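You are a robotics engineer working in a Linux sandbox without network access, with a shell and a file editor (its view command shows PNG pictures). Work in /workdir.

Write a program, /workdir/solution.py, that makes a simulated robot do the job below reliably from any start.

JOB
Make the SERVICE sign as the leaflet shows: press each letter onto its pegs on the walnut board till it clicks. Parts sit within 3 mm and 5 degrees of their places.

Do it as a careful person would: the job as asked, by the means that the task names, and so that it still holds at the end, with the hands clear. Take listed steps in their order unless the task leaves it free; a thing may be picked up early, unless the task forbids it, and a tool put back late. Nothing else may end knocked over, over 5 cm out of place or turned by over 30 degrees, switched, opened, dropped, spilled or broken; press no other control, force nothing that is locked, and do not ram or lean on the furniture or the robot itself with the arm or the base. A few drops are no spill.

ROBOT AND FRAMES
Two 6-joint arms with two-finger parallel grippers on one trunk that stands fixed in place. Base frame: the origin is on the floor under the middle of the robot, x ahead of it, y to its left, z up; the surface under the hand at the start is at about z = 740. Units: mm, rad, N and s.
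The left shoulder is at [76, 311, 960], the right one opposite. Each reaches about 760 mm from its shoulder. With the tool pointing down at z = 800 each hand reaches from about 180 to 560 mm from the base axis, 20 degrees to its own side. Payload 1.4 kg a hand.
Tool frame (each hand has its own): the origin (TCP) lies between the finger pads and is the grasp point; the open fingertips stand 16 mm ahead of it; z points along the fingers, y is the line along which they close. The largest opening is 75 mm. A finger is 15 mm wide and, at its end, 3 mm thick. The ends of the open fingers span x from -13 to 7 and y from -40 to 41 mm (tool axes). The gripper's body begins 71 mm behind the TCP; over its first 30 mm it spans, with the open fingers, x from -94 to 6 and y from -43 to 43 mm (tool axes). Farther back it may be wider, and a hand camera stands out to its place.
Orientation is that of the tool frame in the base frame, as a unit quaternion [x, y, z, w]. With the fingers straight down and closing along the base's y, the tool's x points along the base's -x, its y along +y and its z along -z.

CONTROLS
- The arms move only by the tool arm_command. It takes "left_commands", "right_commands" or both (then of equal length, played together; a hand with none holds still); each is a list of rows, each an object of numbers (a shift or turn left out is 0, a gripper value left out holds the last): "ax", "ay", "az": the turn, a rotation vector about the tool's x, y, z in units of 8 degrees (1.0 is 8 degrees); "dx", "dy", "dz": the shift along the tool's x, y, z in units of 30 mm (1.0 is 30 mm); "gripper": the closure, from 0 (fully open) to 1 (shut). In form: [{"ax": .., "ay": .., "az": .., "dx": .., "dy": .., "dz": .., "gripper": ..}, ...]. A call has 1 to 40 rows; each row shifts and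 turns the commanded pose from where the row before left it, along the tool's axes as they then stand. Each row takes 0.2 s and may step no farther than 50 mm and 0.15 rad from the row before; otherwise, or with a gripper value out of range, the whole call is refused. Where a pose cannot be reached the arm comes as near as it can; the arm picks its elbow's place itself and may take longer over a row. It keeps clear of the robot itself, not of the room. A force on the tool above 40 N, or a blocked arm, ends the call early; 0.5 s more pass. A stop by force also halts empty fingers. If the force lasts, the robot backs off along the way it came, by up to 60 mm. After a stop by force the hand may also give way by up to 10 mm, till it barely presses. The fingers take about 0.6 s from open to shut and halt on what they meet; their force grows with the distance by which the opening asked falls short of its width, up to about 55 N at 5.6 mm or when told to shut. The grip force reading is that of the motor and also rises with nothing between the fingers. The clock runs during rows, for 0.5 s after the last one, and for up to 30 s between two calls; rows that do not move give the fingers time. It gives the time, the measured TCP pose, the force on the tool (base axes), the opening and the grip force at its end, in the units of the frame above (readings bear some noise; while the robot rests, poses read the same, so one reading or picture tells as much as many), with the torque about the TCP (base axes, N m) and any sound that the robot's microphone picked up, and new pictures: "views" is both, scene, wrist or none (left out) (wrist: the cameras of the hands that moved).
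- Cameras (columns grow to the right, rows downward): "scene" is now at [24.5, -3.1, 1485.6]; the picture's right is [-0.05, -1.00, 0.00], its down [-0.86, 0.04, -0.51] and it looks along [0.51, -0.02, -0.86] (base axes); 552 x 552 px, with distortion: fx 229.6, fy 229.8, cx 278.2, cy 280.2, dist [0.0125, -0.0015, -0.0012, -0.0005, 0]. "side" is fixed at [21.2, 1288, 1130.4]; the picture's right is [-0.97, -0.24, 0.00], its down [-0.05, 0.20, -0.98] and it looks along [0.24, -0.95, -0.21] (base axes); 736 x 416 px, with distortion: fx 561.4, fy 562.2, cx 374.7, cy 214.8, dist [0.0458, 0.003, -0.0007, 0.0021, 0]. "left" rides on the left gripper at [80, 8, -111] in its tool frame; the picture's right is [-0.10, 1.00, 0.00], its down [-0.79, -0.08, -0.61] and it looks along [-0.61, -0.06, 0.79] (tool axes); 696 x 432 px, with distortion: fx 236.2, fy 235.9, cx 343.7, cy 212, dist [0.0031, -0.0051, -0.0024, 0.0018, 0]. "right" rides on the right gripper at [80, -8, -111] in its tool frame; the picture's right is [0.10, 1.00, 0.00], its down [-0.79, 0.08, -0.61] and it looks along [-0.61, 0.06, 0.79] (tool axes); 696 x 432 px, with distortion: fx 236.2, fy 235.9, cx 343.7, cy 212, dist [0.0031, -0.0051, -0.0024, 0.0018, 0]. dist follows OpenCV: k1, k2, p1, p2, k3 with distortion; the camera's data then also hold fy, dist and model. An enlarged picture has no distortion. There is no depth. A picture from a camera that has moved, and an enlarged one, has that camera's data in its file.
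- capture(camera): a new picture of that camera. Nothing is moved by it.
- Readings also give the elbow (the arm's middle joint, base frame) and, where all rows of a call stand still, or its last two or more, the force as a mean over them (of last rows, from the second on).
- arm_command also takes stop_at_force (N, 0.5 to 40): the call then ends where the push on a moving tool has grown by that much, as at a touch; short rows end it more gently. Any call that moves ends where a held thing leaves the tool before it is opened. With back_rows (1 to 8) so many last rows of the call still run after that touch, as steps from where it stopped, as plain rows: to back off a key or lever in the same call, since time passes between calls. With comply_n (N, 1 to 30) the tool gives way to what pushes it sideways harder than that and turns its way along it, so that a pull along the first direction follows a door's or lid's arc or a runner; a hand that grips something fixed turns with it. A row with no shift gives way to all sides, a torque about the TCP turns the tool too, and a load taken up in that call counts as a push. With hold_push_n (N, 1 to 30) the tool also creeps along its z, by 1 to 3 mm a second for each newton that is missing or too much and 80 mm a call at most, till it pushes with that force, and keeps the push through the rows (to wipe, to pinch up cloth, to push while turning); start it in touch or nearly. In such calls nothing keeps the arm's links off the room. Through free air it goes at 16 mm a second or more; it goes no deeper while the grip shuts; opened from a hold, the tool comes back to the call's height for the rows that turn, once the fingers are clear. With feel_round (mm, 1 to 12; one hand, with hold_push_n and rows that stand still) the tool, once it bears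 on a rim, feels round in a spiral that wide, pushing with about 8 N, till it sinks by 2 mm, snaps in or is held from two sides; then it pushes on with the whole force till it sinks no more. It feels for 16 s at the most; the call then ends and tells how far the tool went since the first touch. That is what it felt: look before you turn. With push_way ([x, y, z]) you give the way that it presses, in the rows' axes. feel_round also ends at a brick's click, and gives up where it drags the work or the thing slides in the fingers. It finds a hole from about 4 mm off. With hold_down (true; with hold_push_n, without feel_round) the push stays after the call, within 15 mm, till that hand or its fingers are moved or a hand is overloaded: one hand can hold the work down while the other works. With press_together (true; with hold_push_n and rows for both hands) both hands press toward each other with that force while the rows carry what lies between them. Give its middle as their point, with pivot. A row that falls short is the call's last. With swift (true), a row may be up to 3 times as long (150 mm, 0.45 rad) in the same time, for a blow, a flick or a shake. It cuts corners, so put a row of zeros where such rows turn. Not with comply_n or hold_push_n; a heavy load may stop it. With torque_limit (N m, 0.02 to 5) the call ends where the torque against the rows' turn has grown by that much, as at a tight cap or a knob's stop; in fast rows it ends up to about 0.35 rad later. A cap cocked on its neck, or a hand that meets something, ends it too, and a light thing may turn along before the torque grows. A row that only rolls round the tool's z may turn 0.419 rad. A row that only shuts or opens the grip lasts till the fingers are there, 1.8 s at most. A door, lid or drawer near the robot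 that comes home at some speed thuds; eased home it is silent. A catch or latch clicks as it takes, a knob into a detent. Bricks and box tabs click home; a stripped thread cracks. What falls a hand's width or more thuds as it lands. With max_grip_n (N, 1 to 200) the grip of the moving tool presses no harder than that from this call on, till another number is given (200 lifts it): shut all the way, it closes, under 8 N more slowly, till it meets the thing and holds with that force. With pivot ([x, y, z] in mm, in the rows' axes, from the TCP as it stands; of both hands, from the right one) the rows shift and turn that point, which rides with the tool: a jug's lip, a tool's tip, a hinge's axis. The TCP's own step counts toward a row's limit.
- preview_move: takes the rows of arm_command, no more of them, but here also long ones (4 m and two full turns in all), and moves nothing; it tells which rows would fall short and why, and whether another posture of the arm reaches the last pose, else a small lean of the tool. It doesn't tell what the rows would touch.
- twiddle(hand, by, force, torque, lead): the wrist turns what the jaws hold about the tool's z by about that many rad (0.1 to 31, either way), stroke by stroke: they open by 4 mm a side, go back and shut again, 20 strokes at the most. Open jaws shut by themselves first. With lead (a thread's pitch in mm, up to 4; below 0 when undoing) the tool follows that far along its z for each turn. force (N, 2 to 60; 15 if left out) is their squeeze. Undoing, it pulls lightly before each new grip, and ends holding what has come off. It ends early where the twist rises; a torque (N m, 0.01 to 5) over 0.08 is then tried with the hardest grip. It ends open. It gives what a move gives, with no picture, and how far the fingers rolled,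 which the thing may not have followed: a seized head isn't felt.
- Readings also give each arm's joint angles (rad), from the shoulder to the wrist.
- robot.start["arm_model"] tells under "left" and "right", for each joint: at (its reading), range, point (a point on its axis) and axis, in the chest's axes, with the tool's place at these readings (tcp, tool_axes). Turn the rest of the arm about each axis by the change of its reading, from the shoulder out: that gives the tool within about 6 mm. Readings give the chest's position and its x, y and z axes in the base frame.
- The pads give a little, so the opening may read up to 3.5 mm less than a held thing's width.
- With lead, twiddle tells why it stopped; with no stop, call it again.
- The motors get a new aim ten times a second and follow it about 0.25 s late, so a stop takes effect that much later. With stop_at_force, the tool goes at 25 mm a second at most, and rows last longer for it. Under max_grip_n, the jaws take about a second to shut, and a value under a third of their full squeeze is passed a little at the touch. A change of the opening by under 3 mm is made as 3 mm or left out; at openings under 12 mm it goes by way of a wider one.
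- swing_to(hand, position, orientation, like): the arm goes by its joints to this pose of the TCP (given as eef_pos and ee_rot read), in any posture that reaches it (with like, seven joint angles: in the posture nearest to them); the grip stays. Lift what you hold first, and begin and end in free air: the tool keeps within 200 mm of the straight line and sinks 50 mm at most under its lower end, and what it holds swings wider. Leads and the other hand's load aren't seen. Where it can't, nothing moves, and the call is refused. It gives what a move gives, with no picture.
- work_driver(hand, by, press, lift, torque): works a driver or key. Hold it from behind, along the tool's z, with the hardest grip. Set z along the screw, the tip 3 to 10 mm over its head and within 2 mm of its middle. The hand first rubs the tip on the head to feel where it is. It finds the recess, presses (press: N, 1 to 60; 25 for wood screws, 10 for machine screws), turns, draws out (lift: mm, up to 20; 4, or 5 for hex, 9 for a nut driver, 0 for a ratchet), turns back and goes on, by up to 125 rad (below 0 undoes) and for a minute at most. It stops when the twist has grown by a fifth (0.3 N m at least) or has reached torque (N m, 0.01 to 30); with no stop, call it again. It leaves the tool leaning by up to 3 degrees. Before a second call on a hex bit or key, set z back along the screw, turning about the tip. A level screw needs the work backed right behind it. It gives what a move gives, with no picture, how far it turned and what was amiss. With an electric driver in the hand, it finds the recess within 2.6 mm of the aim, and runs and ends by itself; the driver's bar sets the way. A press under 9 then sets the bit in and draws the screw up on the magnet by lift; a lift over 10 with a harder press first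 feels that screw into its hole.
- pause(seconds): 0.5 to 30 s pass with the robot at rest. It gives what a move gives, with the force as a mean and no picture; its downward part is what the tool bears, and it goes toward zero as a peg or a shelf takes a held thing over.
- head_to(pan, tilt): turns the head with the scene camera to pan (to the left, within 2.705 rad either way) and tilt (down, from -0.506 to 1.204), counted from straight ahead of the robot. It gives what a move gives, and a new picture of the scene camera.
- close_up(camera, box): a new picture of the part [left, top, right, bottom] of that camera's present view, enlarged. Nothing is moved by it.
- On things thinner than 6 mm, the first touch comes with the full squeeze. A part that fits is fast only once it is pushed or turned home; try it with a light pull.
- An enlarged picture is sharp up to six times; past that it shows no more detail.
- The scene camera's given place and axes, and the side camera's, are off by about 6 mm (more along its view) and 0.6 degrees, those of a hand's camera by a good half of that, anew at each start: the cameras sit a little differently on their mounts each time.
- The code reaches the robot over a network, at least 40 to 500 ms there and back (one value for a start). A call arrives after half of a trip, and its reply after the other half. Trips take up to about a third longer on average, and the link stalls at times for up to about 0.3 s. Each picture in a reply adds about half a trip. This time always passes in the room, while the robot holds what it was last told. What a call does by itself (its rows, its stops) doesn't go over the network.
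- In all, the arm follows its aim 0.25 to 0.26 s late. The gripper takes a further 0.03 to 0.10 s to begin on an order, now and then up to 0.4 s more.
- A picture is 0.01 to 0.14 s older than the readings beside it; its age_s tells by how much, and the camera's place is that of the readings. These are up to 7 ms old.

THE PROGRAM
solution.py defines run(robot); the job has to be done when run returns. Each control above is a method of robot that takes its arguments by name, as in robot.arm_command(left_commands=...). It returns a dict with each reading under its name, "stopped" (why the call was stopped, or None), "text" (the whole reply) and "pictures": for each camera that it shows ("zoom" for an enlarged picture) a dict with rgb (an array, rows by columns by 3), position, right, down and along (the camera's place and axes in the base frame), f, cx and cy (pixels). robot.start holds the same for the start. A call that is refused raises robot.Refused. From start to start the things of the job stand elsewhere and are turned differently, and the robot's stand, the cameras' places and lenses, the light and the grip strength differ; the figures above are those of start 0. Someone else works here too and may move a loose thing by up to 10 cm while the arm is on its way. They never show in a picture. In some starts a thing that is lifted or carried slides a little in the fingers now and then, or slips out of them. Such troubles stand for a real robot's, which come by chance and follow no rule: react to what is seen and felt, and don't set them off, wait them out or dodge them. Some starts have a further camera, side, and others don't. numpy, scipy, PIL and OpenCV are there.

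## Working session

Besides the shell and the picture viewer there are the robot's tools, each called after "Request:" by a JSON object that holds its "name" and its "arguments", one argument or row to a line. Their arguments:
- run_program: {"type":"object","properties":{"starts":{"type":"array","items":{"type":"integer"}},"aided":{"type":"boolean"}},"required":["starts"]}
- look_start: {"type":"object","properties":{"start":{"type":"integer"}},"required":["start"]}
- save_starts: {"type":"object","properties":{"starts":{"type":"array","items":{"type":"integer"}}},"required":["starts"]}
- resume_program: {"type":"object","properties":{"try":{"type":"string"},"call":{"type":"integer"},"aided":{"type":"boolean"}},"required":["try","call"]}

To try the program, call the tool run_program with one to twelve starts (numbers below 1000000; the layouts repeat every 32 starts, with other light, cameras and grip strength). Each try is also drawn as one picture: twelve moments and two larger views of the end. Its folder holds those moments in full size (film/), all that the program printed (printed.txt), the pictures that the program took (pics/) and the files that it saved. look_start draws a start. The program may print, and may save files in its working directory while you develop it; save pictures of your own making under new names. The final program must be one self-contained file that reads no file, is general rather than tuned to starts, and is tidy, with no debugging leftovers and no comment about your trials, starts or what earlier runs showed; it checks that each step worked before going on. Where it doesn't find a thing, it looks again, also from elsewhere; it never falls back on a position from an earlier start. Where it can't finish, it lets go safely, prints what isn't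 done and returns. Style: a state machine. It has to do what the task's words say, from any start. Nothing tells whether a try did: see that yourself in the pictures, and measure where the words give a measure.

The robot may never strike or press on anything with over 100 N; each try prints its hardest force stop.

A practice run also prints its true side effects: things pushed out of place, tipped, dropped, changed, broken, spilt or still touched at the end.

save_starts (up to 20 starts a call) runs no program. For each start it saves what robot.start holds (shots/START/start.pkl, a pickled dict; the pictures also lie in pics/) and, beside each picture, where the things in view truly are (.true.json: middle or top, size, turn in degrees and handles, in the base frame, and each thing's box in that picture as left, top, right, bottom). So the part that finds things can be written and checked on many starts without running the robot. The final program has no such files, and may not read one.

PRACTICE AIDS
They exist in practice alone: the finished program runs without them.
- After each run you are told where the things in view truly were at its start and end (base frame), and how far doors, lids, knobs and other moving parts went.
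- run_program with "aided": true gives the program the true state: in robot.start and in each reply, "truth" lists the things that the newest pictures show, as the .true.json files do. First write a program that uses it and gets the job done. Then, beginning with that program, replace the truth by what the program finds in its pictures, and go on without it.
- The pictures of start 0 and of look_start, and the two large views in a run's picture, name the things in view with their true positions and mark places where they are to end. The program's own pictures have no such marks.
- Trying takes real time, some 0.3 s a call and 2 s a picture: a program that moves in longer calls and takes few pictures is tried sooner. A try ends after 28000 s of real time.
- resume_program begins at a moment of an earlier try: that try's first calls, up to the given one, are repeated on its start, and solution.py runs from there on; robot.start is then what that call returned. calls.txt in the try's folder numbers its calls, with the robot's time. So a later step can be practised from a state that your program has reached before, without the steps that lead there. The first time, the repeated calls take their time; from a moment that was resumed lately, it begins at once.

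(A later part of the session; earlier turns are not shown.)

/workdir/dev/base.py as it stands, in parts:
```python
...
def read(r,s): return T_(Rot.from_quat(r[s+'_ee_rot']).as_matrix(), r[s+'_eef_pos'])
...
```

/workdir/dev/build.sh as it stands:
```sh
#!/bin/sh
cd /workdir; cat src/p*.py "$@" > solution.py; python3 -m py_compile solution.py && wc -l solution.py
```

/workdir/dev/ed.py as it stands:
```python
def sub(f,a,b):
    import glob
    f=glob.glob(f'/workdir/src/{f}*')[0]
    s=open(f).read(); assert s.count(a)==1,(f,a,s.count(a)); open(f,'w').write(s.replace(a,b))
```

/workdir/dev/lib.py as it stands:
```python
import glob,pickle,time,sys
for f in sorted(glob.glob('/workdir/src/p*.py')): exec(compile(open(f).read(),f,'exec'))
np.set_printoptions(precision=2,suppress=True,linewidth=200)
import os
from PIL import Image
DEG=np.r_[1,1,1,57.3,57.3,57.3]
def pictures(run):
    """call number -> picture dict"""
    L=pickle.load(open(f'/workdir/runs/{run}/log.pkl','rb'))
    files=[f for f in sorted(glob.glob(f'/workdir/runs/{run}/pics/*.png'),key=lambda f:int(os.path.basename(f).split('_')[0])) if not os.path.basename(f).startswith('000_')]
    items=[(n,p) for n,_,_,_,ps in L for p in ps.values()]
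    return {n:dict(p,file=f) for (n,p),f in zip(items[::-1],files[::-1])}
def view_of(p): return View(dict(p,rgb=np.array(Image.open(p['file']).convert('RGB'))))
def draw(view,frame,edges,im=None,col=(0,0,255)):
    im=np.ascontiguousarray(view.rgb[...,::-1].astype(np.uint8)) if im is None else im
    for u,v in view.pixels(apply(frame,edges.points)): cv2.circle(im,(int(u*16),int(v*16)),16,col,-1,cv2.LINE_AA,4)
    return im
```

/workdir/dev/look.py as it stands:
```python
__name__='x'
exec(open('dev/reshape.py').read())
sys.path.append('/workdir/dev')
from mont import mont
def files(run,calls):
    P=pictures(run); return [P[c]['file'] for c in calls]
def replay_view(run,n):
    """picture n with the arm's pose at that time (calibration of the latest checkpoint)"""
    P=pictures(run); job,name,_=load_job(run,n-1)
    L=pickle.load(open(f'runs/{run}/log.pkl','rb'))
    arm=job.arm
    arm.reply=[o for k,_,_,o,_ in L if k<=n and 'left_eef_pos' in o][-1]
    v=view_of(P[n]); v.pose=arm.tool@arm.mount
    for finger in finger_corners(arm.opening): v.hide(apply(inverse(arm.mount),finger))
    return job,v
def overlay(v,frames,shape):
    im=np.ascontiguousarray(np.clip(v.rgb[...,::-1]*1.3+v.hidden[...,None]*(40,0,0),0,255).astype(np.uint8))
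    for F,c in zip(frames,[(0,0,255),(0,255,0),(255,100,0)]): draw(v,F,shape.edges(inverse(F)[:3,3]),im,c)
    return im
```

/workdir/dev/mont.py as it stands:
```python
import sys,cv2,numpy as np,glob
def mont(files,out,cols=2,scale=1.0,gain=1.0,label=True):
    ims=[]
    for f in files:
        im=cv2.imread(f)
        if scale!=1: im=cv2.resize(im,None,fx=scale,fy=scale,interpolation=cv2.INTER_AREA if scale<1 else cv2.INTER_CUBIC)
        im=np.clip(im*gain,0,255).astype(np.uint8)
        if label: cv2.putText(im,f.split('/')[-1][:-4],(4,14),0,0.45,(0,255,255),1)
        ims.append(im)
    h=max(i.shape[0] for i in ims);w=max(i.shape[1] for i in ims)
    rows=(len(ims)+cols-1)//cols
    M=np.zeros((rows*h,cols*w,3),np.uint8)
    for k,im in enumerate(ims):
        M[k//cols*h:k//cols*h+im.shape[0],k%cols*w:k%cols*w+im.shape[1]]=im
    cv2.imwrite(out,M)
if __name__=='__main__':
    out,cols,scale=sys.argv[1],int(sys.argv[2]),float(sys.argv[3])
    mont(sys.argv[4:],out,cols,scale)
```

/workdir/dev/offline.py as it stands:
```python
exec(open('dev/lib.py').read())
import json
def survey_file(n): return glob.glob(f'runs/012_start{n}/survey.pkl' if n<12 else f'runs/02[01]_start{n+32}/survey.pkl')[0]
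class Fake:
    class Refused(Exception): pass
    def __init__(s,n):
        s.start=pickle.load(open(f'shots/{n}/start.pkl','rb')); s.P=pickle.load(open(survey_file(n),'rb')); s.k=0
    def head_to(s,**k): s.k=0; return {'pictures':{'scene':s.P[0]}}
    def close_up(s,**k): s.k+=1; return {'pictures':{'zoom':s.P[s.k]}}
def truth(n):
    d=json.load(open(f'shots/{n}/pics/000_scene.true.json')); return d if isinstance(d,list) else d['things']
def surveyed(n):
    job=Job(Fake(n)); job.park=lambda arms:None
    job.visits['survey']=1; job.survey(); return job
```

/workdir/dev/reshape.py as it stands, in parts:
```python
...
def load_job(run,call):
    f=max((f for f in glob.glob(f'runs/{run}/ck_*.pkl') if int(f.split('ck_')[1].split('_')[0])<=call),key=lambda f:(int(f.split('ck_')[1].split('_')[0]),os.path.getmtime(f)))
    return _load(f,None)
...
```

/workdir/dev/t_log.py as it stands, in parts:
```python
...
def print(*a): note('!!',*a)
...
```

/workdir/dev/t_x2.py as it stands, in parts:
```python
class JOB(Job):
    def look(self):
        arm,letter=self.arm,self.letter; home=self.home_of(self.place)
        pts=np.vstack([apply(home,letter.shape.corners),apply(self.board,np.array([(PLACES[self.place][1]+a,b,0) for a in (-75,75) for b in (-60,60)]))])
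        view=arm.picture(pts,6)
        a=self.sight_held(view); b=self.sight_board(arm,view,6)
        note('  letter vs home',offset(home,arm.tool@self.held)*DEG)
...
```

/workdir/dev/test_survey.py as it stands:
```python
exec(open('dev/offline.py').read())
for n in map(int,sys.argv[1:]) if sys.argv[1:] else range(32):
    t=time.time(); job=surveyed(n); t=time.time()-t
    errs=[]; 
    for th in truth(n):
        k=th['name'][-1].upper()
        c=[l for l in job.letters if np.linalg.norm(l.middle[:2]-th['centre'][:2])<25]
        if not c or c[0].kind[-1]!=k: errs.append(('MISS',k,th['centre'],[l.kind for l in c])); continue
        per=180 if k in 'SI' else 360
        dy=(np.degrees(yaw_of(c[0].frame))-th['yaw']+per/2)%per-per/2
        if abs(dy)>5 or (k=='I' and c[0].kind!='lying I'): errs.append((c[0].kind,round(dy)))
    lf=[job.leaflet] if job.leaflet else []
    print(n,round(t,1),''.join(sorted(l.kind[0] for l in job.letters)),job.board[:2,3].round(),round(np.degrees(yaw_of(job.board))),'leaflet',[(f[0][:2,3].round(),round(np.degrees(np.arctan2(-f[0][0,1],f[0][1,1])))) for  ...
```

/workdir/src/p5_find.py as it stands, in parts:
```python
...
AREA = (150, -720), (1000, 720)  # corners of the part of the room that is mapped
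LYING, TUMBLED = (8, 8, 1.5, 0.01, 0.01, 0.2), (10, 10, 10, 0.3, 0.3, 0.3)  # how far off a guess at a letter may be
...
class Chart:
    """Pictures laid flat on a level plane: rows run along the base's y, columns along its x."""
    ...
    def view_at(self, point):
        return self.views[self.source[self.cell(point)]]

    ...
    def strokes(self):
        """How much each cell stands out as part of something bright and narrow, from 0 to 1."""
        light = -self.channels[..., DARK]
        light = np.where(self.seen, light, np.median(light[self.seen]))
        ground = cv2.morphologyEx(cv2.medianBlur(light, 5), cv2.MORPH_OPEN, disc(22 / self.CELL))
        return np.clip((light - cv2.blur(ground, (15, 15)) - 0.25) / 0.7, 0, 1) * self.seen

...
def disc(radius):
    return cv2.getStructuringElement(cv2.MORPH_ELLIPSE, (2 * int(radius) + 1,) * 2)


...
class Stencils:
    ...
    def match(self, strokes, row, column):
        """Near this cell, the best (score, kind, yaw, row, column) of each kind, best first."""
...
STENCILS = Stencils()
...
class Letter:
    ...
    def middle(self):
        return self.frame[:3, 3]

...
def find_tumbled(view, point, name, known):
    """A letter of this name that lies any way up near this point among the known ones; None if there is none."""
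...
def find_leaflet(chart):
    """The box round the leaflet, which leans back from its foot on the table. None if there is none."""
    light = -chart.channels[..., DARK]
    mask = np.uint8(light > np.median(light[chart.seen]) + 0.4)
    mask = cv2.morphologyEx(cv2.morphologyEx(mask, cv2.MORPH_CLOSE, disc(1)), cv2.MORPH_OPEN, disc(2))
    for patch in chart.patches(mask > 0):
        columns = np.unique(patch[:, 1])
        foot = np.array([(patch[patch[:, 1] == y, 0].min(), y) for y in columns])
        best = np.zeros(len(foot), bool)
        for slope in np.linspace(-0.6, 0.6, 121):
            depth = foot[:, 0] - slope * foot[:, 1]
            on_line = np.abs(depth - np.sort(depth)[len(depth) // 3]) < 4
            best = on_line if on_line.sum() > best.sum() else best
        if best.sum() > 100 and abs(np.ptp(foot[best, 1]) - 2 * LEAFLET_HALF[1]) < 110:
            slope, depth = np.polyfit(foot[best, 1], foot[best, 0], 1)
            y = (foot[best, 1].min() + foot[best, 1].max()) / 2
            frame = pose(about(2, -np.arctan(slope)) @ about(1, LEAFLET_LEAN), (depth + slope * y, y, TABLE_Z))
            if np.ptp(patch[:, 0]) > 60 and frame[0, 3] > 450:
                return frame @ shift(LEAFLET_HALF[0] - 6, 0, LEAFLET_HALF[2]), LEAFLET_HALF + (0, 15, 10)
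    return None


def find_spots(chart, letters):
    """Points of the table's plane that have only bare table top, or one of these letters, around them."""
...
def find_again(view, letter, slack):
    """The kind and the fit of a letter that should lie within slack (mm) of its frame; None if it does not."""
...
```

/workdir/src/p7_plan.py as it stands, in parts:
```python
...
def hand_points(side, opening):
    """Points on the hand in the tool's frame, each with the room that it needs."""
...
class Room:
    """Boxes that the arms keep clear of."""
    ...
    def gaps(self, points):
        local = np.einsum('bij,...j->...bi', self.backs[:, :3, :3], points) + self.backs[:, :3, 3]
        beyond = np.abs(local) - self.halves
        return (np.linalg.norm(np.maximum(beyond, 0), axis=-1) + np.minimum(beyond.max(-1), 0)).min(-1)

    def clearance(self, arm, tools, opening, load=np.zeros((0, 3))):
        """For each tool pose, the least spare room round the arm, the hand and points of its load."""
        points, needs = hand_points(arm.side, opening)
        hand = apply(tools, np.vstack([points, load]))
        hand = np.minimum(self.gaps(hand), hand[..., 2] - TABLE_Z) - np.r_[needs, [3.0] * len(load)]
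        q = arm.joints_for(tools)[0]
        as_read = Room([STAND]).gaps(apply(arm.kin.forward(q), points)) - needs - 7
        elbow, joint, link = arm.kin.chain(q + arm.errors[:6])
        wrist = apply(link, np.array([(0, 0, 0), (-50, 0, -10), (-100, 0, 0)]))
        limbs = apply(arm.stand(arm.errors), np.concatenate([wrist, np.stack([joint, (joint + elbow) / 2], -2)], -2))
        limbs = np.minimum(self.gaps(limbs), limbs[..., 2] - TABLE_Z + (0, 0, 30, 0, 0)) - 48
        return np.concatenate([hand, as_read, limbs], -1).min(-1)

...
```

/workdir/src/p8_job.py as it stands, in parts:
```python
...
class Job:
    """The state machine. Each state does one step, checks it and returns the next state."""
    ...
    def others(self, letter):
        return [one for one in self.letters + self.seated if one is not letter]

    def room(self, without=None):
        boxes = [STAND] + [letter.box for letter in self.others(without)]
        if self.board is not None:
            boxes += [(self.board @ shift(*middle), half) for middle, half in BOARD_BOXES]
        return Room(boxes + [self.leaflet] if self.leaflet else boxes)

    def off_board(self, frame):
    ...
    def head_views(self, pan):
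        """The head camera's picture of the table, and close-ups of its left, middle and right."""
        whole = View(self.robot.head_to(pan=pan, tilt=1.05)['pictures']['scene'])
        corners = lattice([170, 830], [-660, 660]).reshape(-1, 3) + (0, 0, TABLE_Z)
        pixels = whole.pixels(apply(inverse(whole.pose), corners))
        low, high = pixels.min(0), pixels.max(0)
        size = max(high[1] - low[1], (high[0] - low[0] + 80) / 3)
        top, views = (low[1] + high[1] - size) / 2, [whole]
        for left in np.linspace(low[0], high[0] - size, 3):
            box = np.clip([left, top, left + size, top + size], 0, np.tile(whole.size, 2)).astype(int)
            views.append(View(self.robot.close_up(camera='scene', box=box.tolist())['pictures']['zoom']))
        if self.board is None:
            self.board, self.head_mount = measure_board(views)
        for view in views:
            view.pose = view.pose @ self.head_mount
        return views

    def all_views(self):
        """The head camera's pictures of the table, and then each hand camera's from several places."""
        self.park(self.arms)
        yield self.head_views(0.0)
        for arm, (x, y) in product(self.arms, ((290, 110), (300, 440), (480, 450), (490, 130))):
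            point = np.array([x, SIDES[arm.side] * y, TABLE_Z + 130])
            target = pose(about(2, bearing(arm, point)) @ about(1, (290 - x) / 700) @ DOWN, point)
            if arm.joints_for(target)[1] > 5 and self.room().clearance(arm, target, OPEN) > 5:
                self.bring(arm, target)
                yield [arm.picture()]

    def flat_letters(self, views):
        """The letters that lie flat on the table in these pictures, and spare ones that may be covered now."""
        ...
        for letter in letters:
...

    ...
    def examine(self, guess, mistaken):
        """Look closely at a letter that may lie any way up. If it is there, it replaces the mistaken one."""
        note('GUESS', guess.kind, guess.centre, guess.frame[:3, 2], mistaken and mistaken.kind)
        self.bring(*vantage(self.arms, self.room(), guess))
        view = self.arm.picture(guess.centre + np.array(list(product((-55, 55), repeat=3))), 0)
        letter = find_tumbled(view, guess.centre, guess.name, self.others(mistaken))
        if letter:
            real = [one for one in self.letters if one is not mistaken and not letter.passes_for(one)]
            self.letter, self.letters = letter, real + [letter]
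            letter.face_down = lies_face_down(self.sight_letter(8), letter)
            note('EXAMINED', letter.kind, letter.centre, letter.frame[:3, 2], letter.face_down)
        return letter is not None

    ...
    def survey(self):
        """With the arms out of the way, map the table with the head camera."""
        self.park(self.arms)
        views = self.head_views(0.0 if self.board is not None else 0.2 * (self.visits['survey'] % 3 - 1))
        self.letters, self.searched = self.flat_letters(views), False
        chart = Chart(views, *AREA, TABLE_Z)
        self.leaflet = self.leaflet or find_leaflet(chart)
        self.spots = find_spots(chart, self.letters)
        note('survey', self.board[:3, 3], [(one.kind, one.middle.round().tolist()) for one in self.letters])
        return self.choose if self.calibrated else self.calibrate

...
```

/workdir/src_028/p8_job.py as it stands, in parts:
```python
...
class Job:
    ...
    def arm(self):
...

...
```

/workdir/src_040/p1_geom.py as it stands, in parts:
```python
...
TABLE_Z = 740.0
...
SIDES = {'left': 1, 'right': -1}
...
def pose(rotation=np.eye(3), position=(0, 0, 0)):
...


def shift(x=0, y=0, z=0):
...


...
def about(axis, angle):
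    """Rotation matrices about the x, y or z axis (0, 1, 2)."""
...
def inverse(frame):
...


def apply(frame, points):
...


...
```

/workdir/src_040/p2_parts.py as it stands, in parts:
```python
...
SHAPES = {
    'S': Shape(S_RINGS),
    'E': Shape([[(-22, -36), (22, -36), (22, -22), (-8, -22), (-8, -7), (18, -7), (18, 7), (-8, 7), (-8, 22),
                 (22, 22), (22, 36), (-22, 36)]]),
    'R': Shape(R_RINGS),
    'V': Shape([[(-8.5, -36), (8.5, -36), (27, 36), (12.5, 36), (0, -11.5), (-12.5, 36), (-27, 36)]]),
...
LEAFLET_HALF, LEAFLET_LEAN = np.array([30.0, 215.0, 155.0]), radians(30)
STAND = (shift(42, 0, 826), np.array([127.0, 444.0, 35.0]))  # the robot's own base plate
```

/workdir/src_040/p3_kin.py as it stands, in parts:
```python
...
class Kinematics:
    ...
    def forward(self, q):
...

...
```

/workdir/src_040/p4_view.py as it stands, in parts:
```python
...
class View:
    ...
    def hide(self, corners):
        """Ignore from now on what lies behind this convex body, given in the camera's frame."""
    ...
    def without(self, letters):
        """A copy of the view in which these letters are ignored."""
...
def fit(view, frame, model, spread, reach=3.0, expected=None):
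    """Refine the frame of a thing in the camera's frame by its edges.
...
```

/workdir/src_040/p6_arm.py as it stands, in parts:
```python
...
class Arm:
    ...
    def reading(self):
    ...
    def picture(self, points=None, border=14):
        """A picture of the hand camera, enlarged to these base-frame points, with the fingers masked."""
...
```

View /tmp/v.png

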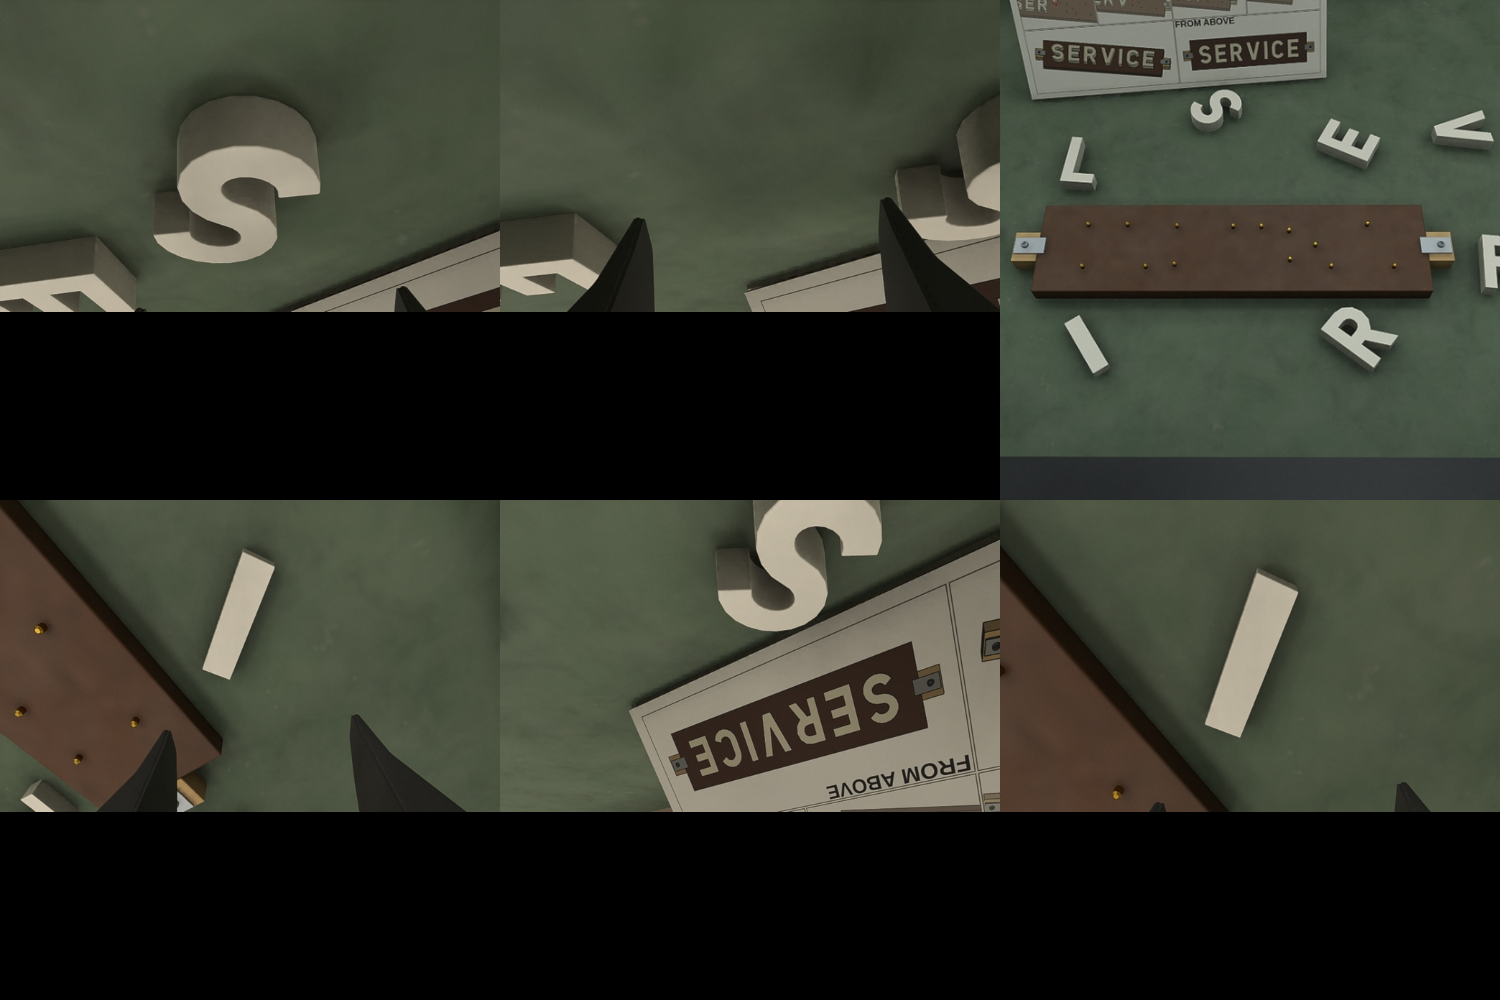

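```bash
cd /workdir; cat > /tmp/b.py <<'E'
exec(open('dev/lib.py').read()); exec(open('dev/look.py').read())
run='042_start10'; P=pictures(run); job,_,_=load_job(run,32)
views=[view_of(P[k]) for k in (29,30,31,32)]
for v in views: v.pose=v.pose@job.head_mount
chart=Chart(views,*AREA,TABLE_Z+19)
st=np.float32(chart.strokes()); density = cv2.GaussianBlur(st, (0, 0), 16 / chart.CELL)
peaks = (density == cv2.dilate(density, disc(8))) & (density > 0.08)
im=cv2.cvtColor(np.uint8(st*255),cv2.COLOR_GRAY2BGR)
for r,c in np.argwhere(peaks):
    cv2.circle(im,(int(c),int(r)),2,(0,0,255),-1)
    p=chart.points[r,c]
    if np.linalg.norm(p[:2]-(660,57))<70: print(p,STENCILS.match(st,r,c)[:3])
print(job.leaflet)
cv2.imwrite('/tmp/v.png',cv2.resize(im[250:550,150:400],None,fx=3,fy=3,interpolation=cv2.INTER_NEAREST))
E
python3 /tmp/b.py
```

```text
[720.  50. 759.] [(np.float32(0.50907093), 'lying I', np.float64(0.10471975511965978), np.int64(383), np.int64(288)), (np.float32(0.48985612), 'V', np.float64(2.722713633111154), np.int64(387), np.int64(282)), (np.float32(0.45980418), 'I', np.float64(0.10471975511965978), np.int64(383), np.int64(289))]
(array([[  0.86,  -0.09,   0.5 , 817.36],
       [  0.08,   1.  ,   0.05, 117.12],
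       [ -0.5 ,   0.  ,   0.87, 862.23],
       [  0.  ,   0.  ,   0.  ,   1.  ]]), array([ 30., 230., 165.]))
```

View /tmp/v.png

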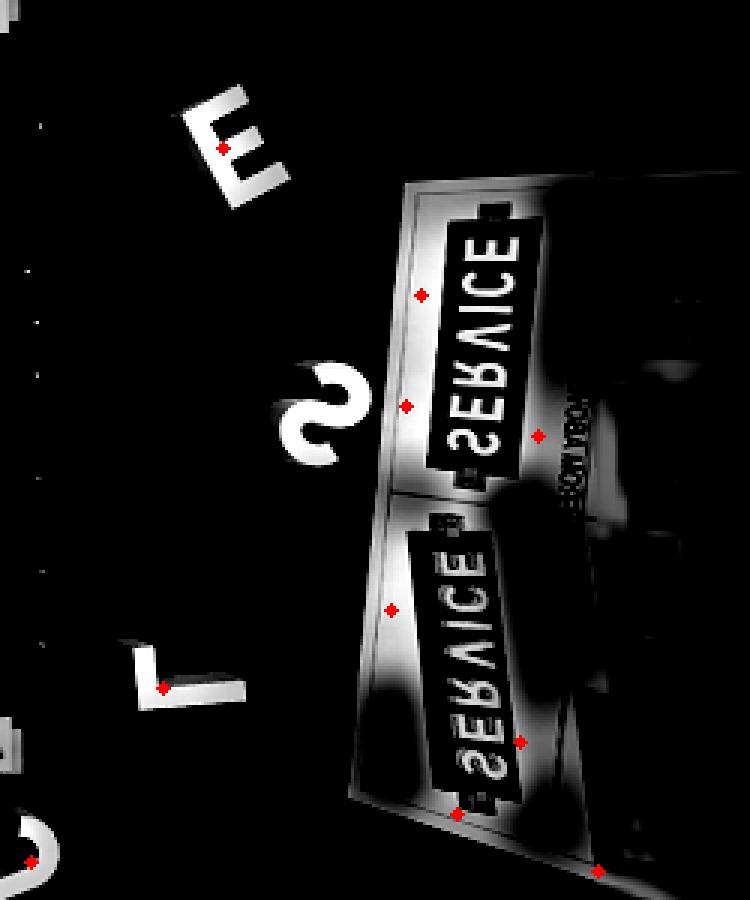

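```bash
cd /workdir; cat > /tmp/b.py <<'E'
exec(open('dev/lib.py').read()); exec(open('dev/look.py').read())
job,_,_=load_job('042_start0',230)
res=[]
for d in sorted(glob.glob('runs/0[234]*_start*')):
    try: L=pickle.load(open(d+'/log.pkl','rb'))
    except Exception: continue
    best=(1e9,)
    for n,name,k,o,_ in L:
        if name!='arm_command': continue
        side=[s for s in SIDES if s+'_commands' in k][0]; arm=job.arms[side=='right']; arm.reply=o
        pts=apply(arm.reading,hand_points(side,75)[0]); r=np.linalg.norm((pts-arm.kin.base)[:,:2],axis=1); i=r.argmin()
        body="robot's body" in o['text'] or 'itself' in o['text']
        if body: res.append(('BODY',d[5:],n,round(r[i]),pts[i].round(),round(job.room().clearance(arm,arm.tool,75)),arm.reading[:3,3].round()))
        elif r[i]<best[0]: best=(round(r[i]),d[5:],n,pts[i].round())
    if len(best)>1: res.append(best)
print(job.arms[0].kin.base)
seen=set()
for r in res:
    if r[0]=='BODY' and r[1] not in seen: print(r); seen.add(r[1])
for r in sorted([r for r in res if r[0]!='BODY'],key=lambda r:r[0])[:12]: print(r)
E
python3 /tmp/b.py
```

```text
[ 60.  299.9 960.1]
('BODY', '042_start0', 234, 70, array([124., 330., 957.]), 14, array([216., 364., 840.]))
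(82, '026_start96', 243, array([139., 319., 950.]))
(84, '023_start0', 595, array([142., 318., 910.]))
(93, '042_start0', 355, array([111., 378., 957.]))
(111, '023_start1', 297, array([  87., -408., 1122.]))
(113, '024_start78', 111, array([  78.,  411., 1122.]))
(114, '037_start110', 250, array([  77.,  413., 1124.]))
(114, '042_start9', 230, array([165., 256., 927.]))
(115, '037_start117', 433, array([  88., -412., 1118.]))
(116, '024_start4', 503, array([  91., -412., 1117.]))
(116, '037_start155', 415, array([  77., -415., 1115.]))
(116, '041_start6', 521, array([  93.,  412., 1121.]))
(117, '023_start4', 374, array([  95., -411., 1119.]))
```

```bash
cd /workdir; python3 - <<'E'
exec(open('dev/ed.py').read())
sub('p7','''        as_read = Room([STAND]).gaps(apply(arm.kin.forward(q), points)) - needs - 7
''','''        as_read = apply(arm.kin.forward(q), points)
        off_shoulder = np.linalg.norm((as_read - arm.kin.base)[..., :2], axis=-1) - 80
        as_read = np.minimum(Room([STAND]).gaps(as_read) - needs - 7, off_shoulder)
''')
sub('p5','''    peaks = (density == cv2.dilate(density, disc(8))) & (density > 0.08)
    found = []
    for row, column in np.argwhere(peaks):
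        guesses = STENCILS.match(strokes, row, column)
        for score, kind, yaw, i, j in guesses[:3]:
            if score < max(0.62, guesses[0][0] - 0.12):
                break
            point = np.r_[chart.low + chart.CELL * np.array([j, i]), chart.height]
            view = chart.view_at(point)
            ray = point - view.pose[:3, 3]
            point = point + ray / ray[2] * (SHAPES[kind].thickness - 19)
            guess = inverse(view.pose) @ pose(about(2, yaw), point)
            result = fit(view, guess, SHAPES[kind].edges, LYING, 4.0)
            likeness = STENCILS.likeness(view, result.frame, kind)
            if result.share > 0.6 and likeness > 0.7:
                found.append((likeness + 0.3 * result.share, Letter(kind, view.pose @ result.frame)))
''','''    guesses, found, spacing = set(), [], 2 * STENCILS.PLAY - 3
    for row, column in spacing * np.argwhere(density[::spacing, ::spacing] > 0.1):
        matches = STENCILS.match(strokes, row, column)
        guesses.update(match[1:] for match in matches[:3] if match[0] > max(0.62, matches[0][0] - 0.12))
    for kind, yaw, row, column in sorted(guesses):
        point = np.r_[chart.low + chart.CELL * np.array([column, row]), chart.height]
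        view = chart.view_at(point)
        ray = point - view.pose[:3, 3]
        point = point + ray / ray[2] * (SHAPES[kind].thickness - 19)
        result = fit(view, inverse(view.pose) @ pose(about(2, yaw), point), SHAPES[kind].edges, LYING, 4.0)
        likeness = STENCILS.likeness(view, result.frame, kind)
        if result.share > 0.6 and likeness > 0.7:
            found.append((likeness + 0.3 * result.share, Letter(kind, view.pose @ result.frame)))
''')
sub('p5','''    """The box round the leaflet, which leans back from its foot on the table. None if there is none."""''','''    """The frame in the middle of the leaflet, which leans back from its foot on the table. None if there is none."""''')
sub('p5','''                return frame @ shift(LEAFLET_HALF[0] - 6, 0, LEAFLET_HALF[2]), LEAFLET_HALF + (0, 15, 10)
''','''                return frame @ shift(z=LEAFLET_HALF[2])
''')
sub('p8','''        return Room(boxes + [self.leaflet] if self.leaflet else boxes)
''','''        if self.leaflet is not None:
            boxes.append((self.leaflet @ shift(LEAFLET_HALF[0] - 6), LEAFLET_HALF + (0, 15, 10)))
        return Room(boxes)
''')
sub('p8','''        for view in views:
            view.pose = view.pose @ self.head_mount
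        return views
''','''        for view in views:
            view.pose = view.pose @ self.head_mount
        if self.leaflet is None:
            self.leaflet = find_leaflet(Chart(views, *AREA, TABLE_Z))
        return [self.without_leaflet(view) for view in views]

    def without_leaflet(self, view):
        """The view, which from now on ignores the leaflet with its printed letters."""
        if self.leaflet is not None:
            corners = np.array(list(product([0], (-1, 1), (-1, 1)))) * (LEAFLET_HALF + (0, 10, 0))
            view.hide(apply(inverse(view.pose) @ self.leaflet, corners))
        return view
''')
sub('p8',"                yield [arm.picture()]","                yield [self.without_leaflet(arm.picture())]")
sub('p8','''        chart = Chart(views, *AREA, TABLE_Z)
        self.leaflet = self.leaflet or find_leaflet(chart)
        self.spots = find_spots(chart, self.letters)
''','''        self.spots = find_spots(Chart(views, *AREA, TABLE_Z), self.letters)
''')
sub('p8','''        letter = find_tumbled(view, guess.centre, guess.name, self.others(mistaken))
        if letter:
            real''','''        if mistaken not in (None, guess) and find_again(view.without(self.others(mistaken)), mistaken, 10):
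            return False
        letter = find_tumbled(self.without_leaflet(view), guess.centre, guess.name, self.others(mistaken))
        if letter:
            real''')
s=open('dev/test_survey.py').read()
s=s.replace("lf=[job.leaflet] if job.leaflet else []","lf=[(job.leaflet,)] if job.leaflet is not None else []").replace("if abs(dy)>5 or","if abs(dy)>11 or")
open('dev/test_survey.py','w').write(s)
E
time python3 dev/test_survey.py 2>&1 | cut -c1-220
```

```text
0 2.0 CEEFLRSVl [438. -73.] -90 leaflet [(array([772.,  22.]), -9)] 317 []
1 1.8 CEEFLRSVl [ 439. -167.] -89 leaflet [(array([ 782., -169.]), 8)] 267 []
2 2.0 CEEFLRSVl [438. -20.] -90 leaflet [(array([774., -86.]), 3)] 321 []
3 1.9 CEEFLRSVl [492.  27.] -90 leaflet [(array([776., -72.]), -3)] 298 []
4 1.8 CEEFLRSVl [ 492. -124.] -90 leaflet [(array([840., -52.]), 2)] 276 []
5 1.8 CEEFLRSVl [ 490. -118.] -90 leaflet [(array([ 832., -127.]), -5)] 277 []
6 2.0 CEEFLRSVl [439. -12.] -90 leaflet [(array([797.,  31.]), -6)] 340 []
7 1.8 CEEFLRSVl [438.  26.] -89 leaflet [(array([782., -57.]), -2)] 319 []
8 1.8 CEEFLRSVl [ 450. -130.] -90 leaflet [(array([ 788., -122.]), 1)] 258 []
9 1.9 CEEFLRSVl [441. -71.] -90 leaflet [(array([791.,  -2.]), -8)] 297 []
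10 1.9 CEEFLRSVl [442.  29.] -90 leaflet [(array([796., 116.]), 5)] 319 []
11 1.9 CEEFLRSVl [ 440. -125.] -90 leaflet [(array([ 780., -112.]), 6)] 271 []
12 1.8 CEEFLRSVl [ 447. -120.] -90 leaflet [(array([ 781., -130.]), 9)] 260 []
13 1.7 CEEFLRSVl [ 441. -119.] -90 leaflet [(array([ 795., -136.]), 9)] 286 []
14 1.9 CEEFLRSVl [488. -74.] -90 leaflet [(array([ 830., -176.]), -10)] 310 []
15 1.9 CEEFLRSVl [ 440. -117.] -89 leaflet [(array([ 769., -186.]), -2)] 271 []
16 1.9 CEEFLRSVl [436.  34.] -90 leaflet [(array([783.,  54.]), 9)] 333 []
17 1.9 CEEFLRSVl [438. -74.] -90 leaflet [(array([ 793., -108.]), -17)] 299 []
18 2.0 CEEFLRSVl [441. -19.] -90 leaflet [(array([795.,  -5.]), -5)] 315 []
19 2.0 CEEFLRSVl [440.  29.] -90 leaflet [(array([775., -21.]), -15)] 314 []
20 2.0 CEEFLRSVl [ 446. -125.] -90 leaflet [(array([ 779., -158.]), 9)] 258 []
21 1.8 CEEFLRSVl [493.  23.] -90 leaflet [(array([847., -41.]), 17)] 316 []
22 1.9 CEEFLRSVl [436. -71.] -90 leaflet [(array([ 782., -172.]), 1)] 319 []
23 1.9 CEEFLRSVl [493. -16.] -90 leaflet [(array([848.,  36.]), 0)] 333 []
24 1.9 CEEFLRSVl [490.  77.] -90 leaflet [(array([753.,  -8.]), 16)] 289 []
25 2.0 CEEFLRSVl [440. -69.] -90 leaflet [(array([ 750., -152.]), -4)] 290 [('MISS', 'T', [752.0, -156.0, 873.0], [])]
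26 2.0 CEEFLRSVl [439.  35.] -90 leaflet [(array([790.,  93.]), -8)] 328 []
27 1.8 CEEFLRSVl [532. -71.] -91 leaflet [(array([861.,  17.]), 14)] 281 []
28 1.9 CEEFLRSVl [488. -23.] -90 leaflet [(array([853.,   2.]), 14)] 315 []
29 1.8 CEEFLRSVl [ 493. -120.] -90 leaflet [(array([ 829., -234.]), 7)] 277 []
30 1.9 CEEFLRSVl [487. -22.] -90 leaflet [(array([840.,   7.]), -3)] 322 []
31 1.9 CEEFLRSVl [488. -68.] -89 leaflet [(array([ 779., -140.]), 7)] 296 []
real	1m1.041s
user	1m21.225s
sys	0m1.826s
```

```bash
cd /workdir; cat > /tmp/b.py <<'E'
exec(open('dev/offline.py').read()); exec(open('dev/look.py').read())
ims=[]
job=Job(Fake(2)); job.park=lambda a:None; views=job.head_views(0)
v=views[2]; ims.append(np.uint8(np.clip(v.rgb[...,::-1]+v.hidden[...,None]*(80,0,0),0,255)))
run='042_start10'; P=pictures(run); job,_,_=load_job(run,32)
views=[view_of(P[k]) for k in (29,30,31,32)]
for v in views: v.pose=v.pose@job.head_mount
job.leaflet=find_leaflet(Chart(views,*AREA,TABLE_Z)); views=[job.without_leaflet(v) for v in views]
print([(l.kind,l.middle.round()) for l in job.flat_letters(views)])
v=views[2]; ims.append(np.uint8(np.clip(v.rgb[...,::-1]+v.hidden[...,None]*(80,0,0),0,255)))
cv2.imwrite('/tmp/v.png',np.hstack([cv2.resize(i,(552,552)) for i in ims]))
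E
python3 /tmp/b.py
```

```text
[('lying I', array([320., 193., 754.])), ('C', array([454., 352., 759.])), ('S', array([666.,  55., 759.])), ('V', array([ 625., -276.,  759.])), ('L', array([576., 229., 759.])), ('R', array([ 331., -115.,  759.])), ('E', array([ 607., -123.,  759.])), ('F', array([ 420., -293.,  759.])), ('E', array([542., 448., 759.]))]
```

View /tmp/v.png

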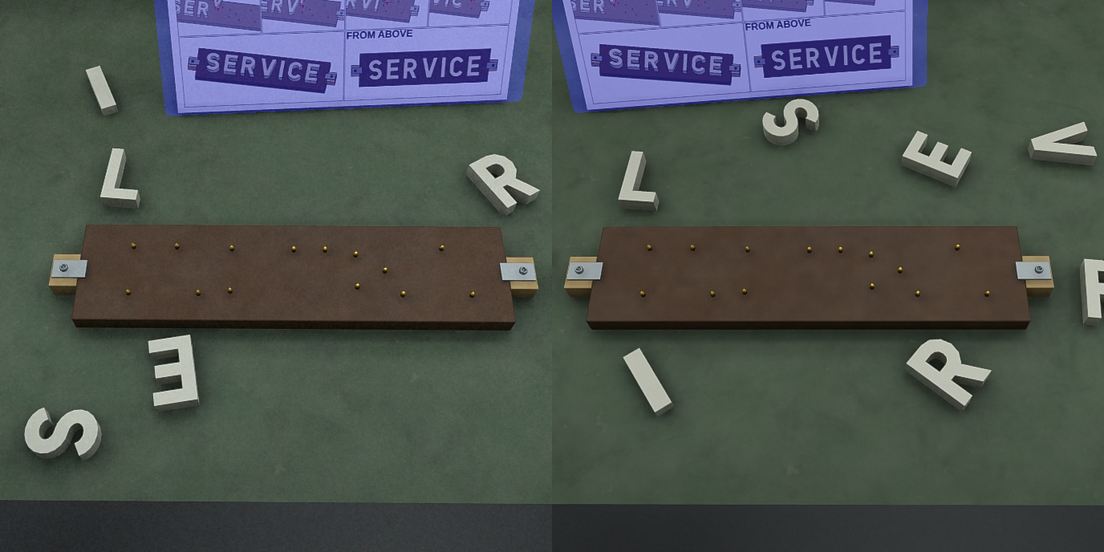

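```bash
cd /workdir; dev/build.sh dev/t_log.py
```

```text
2148 solution.py
```

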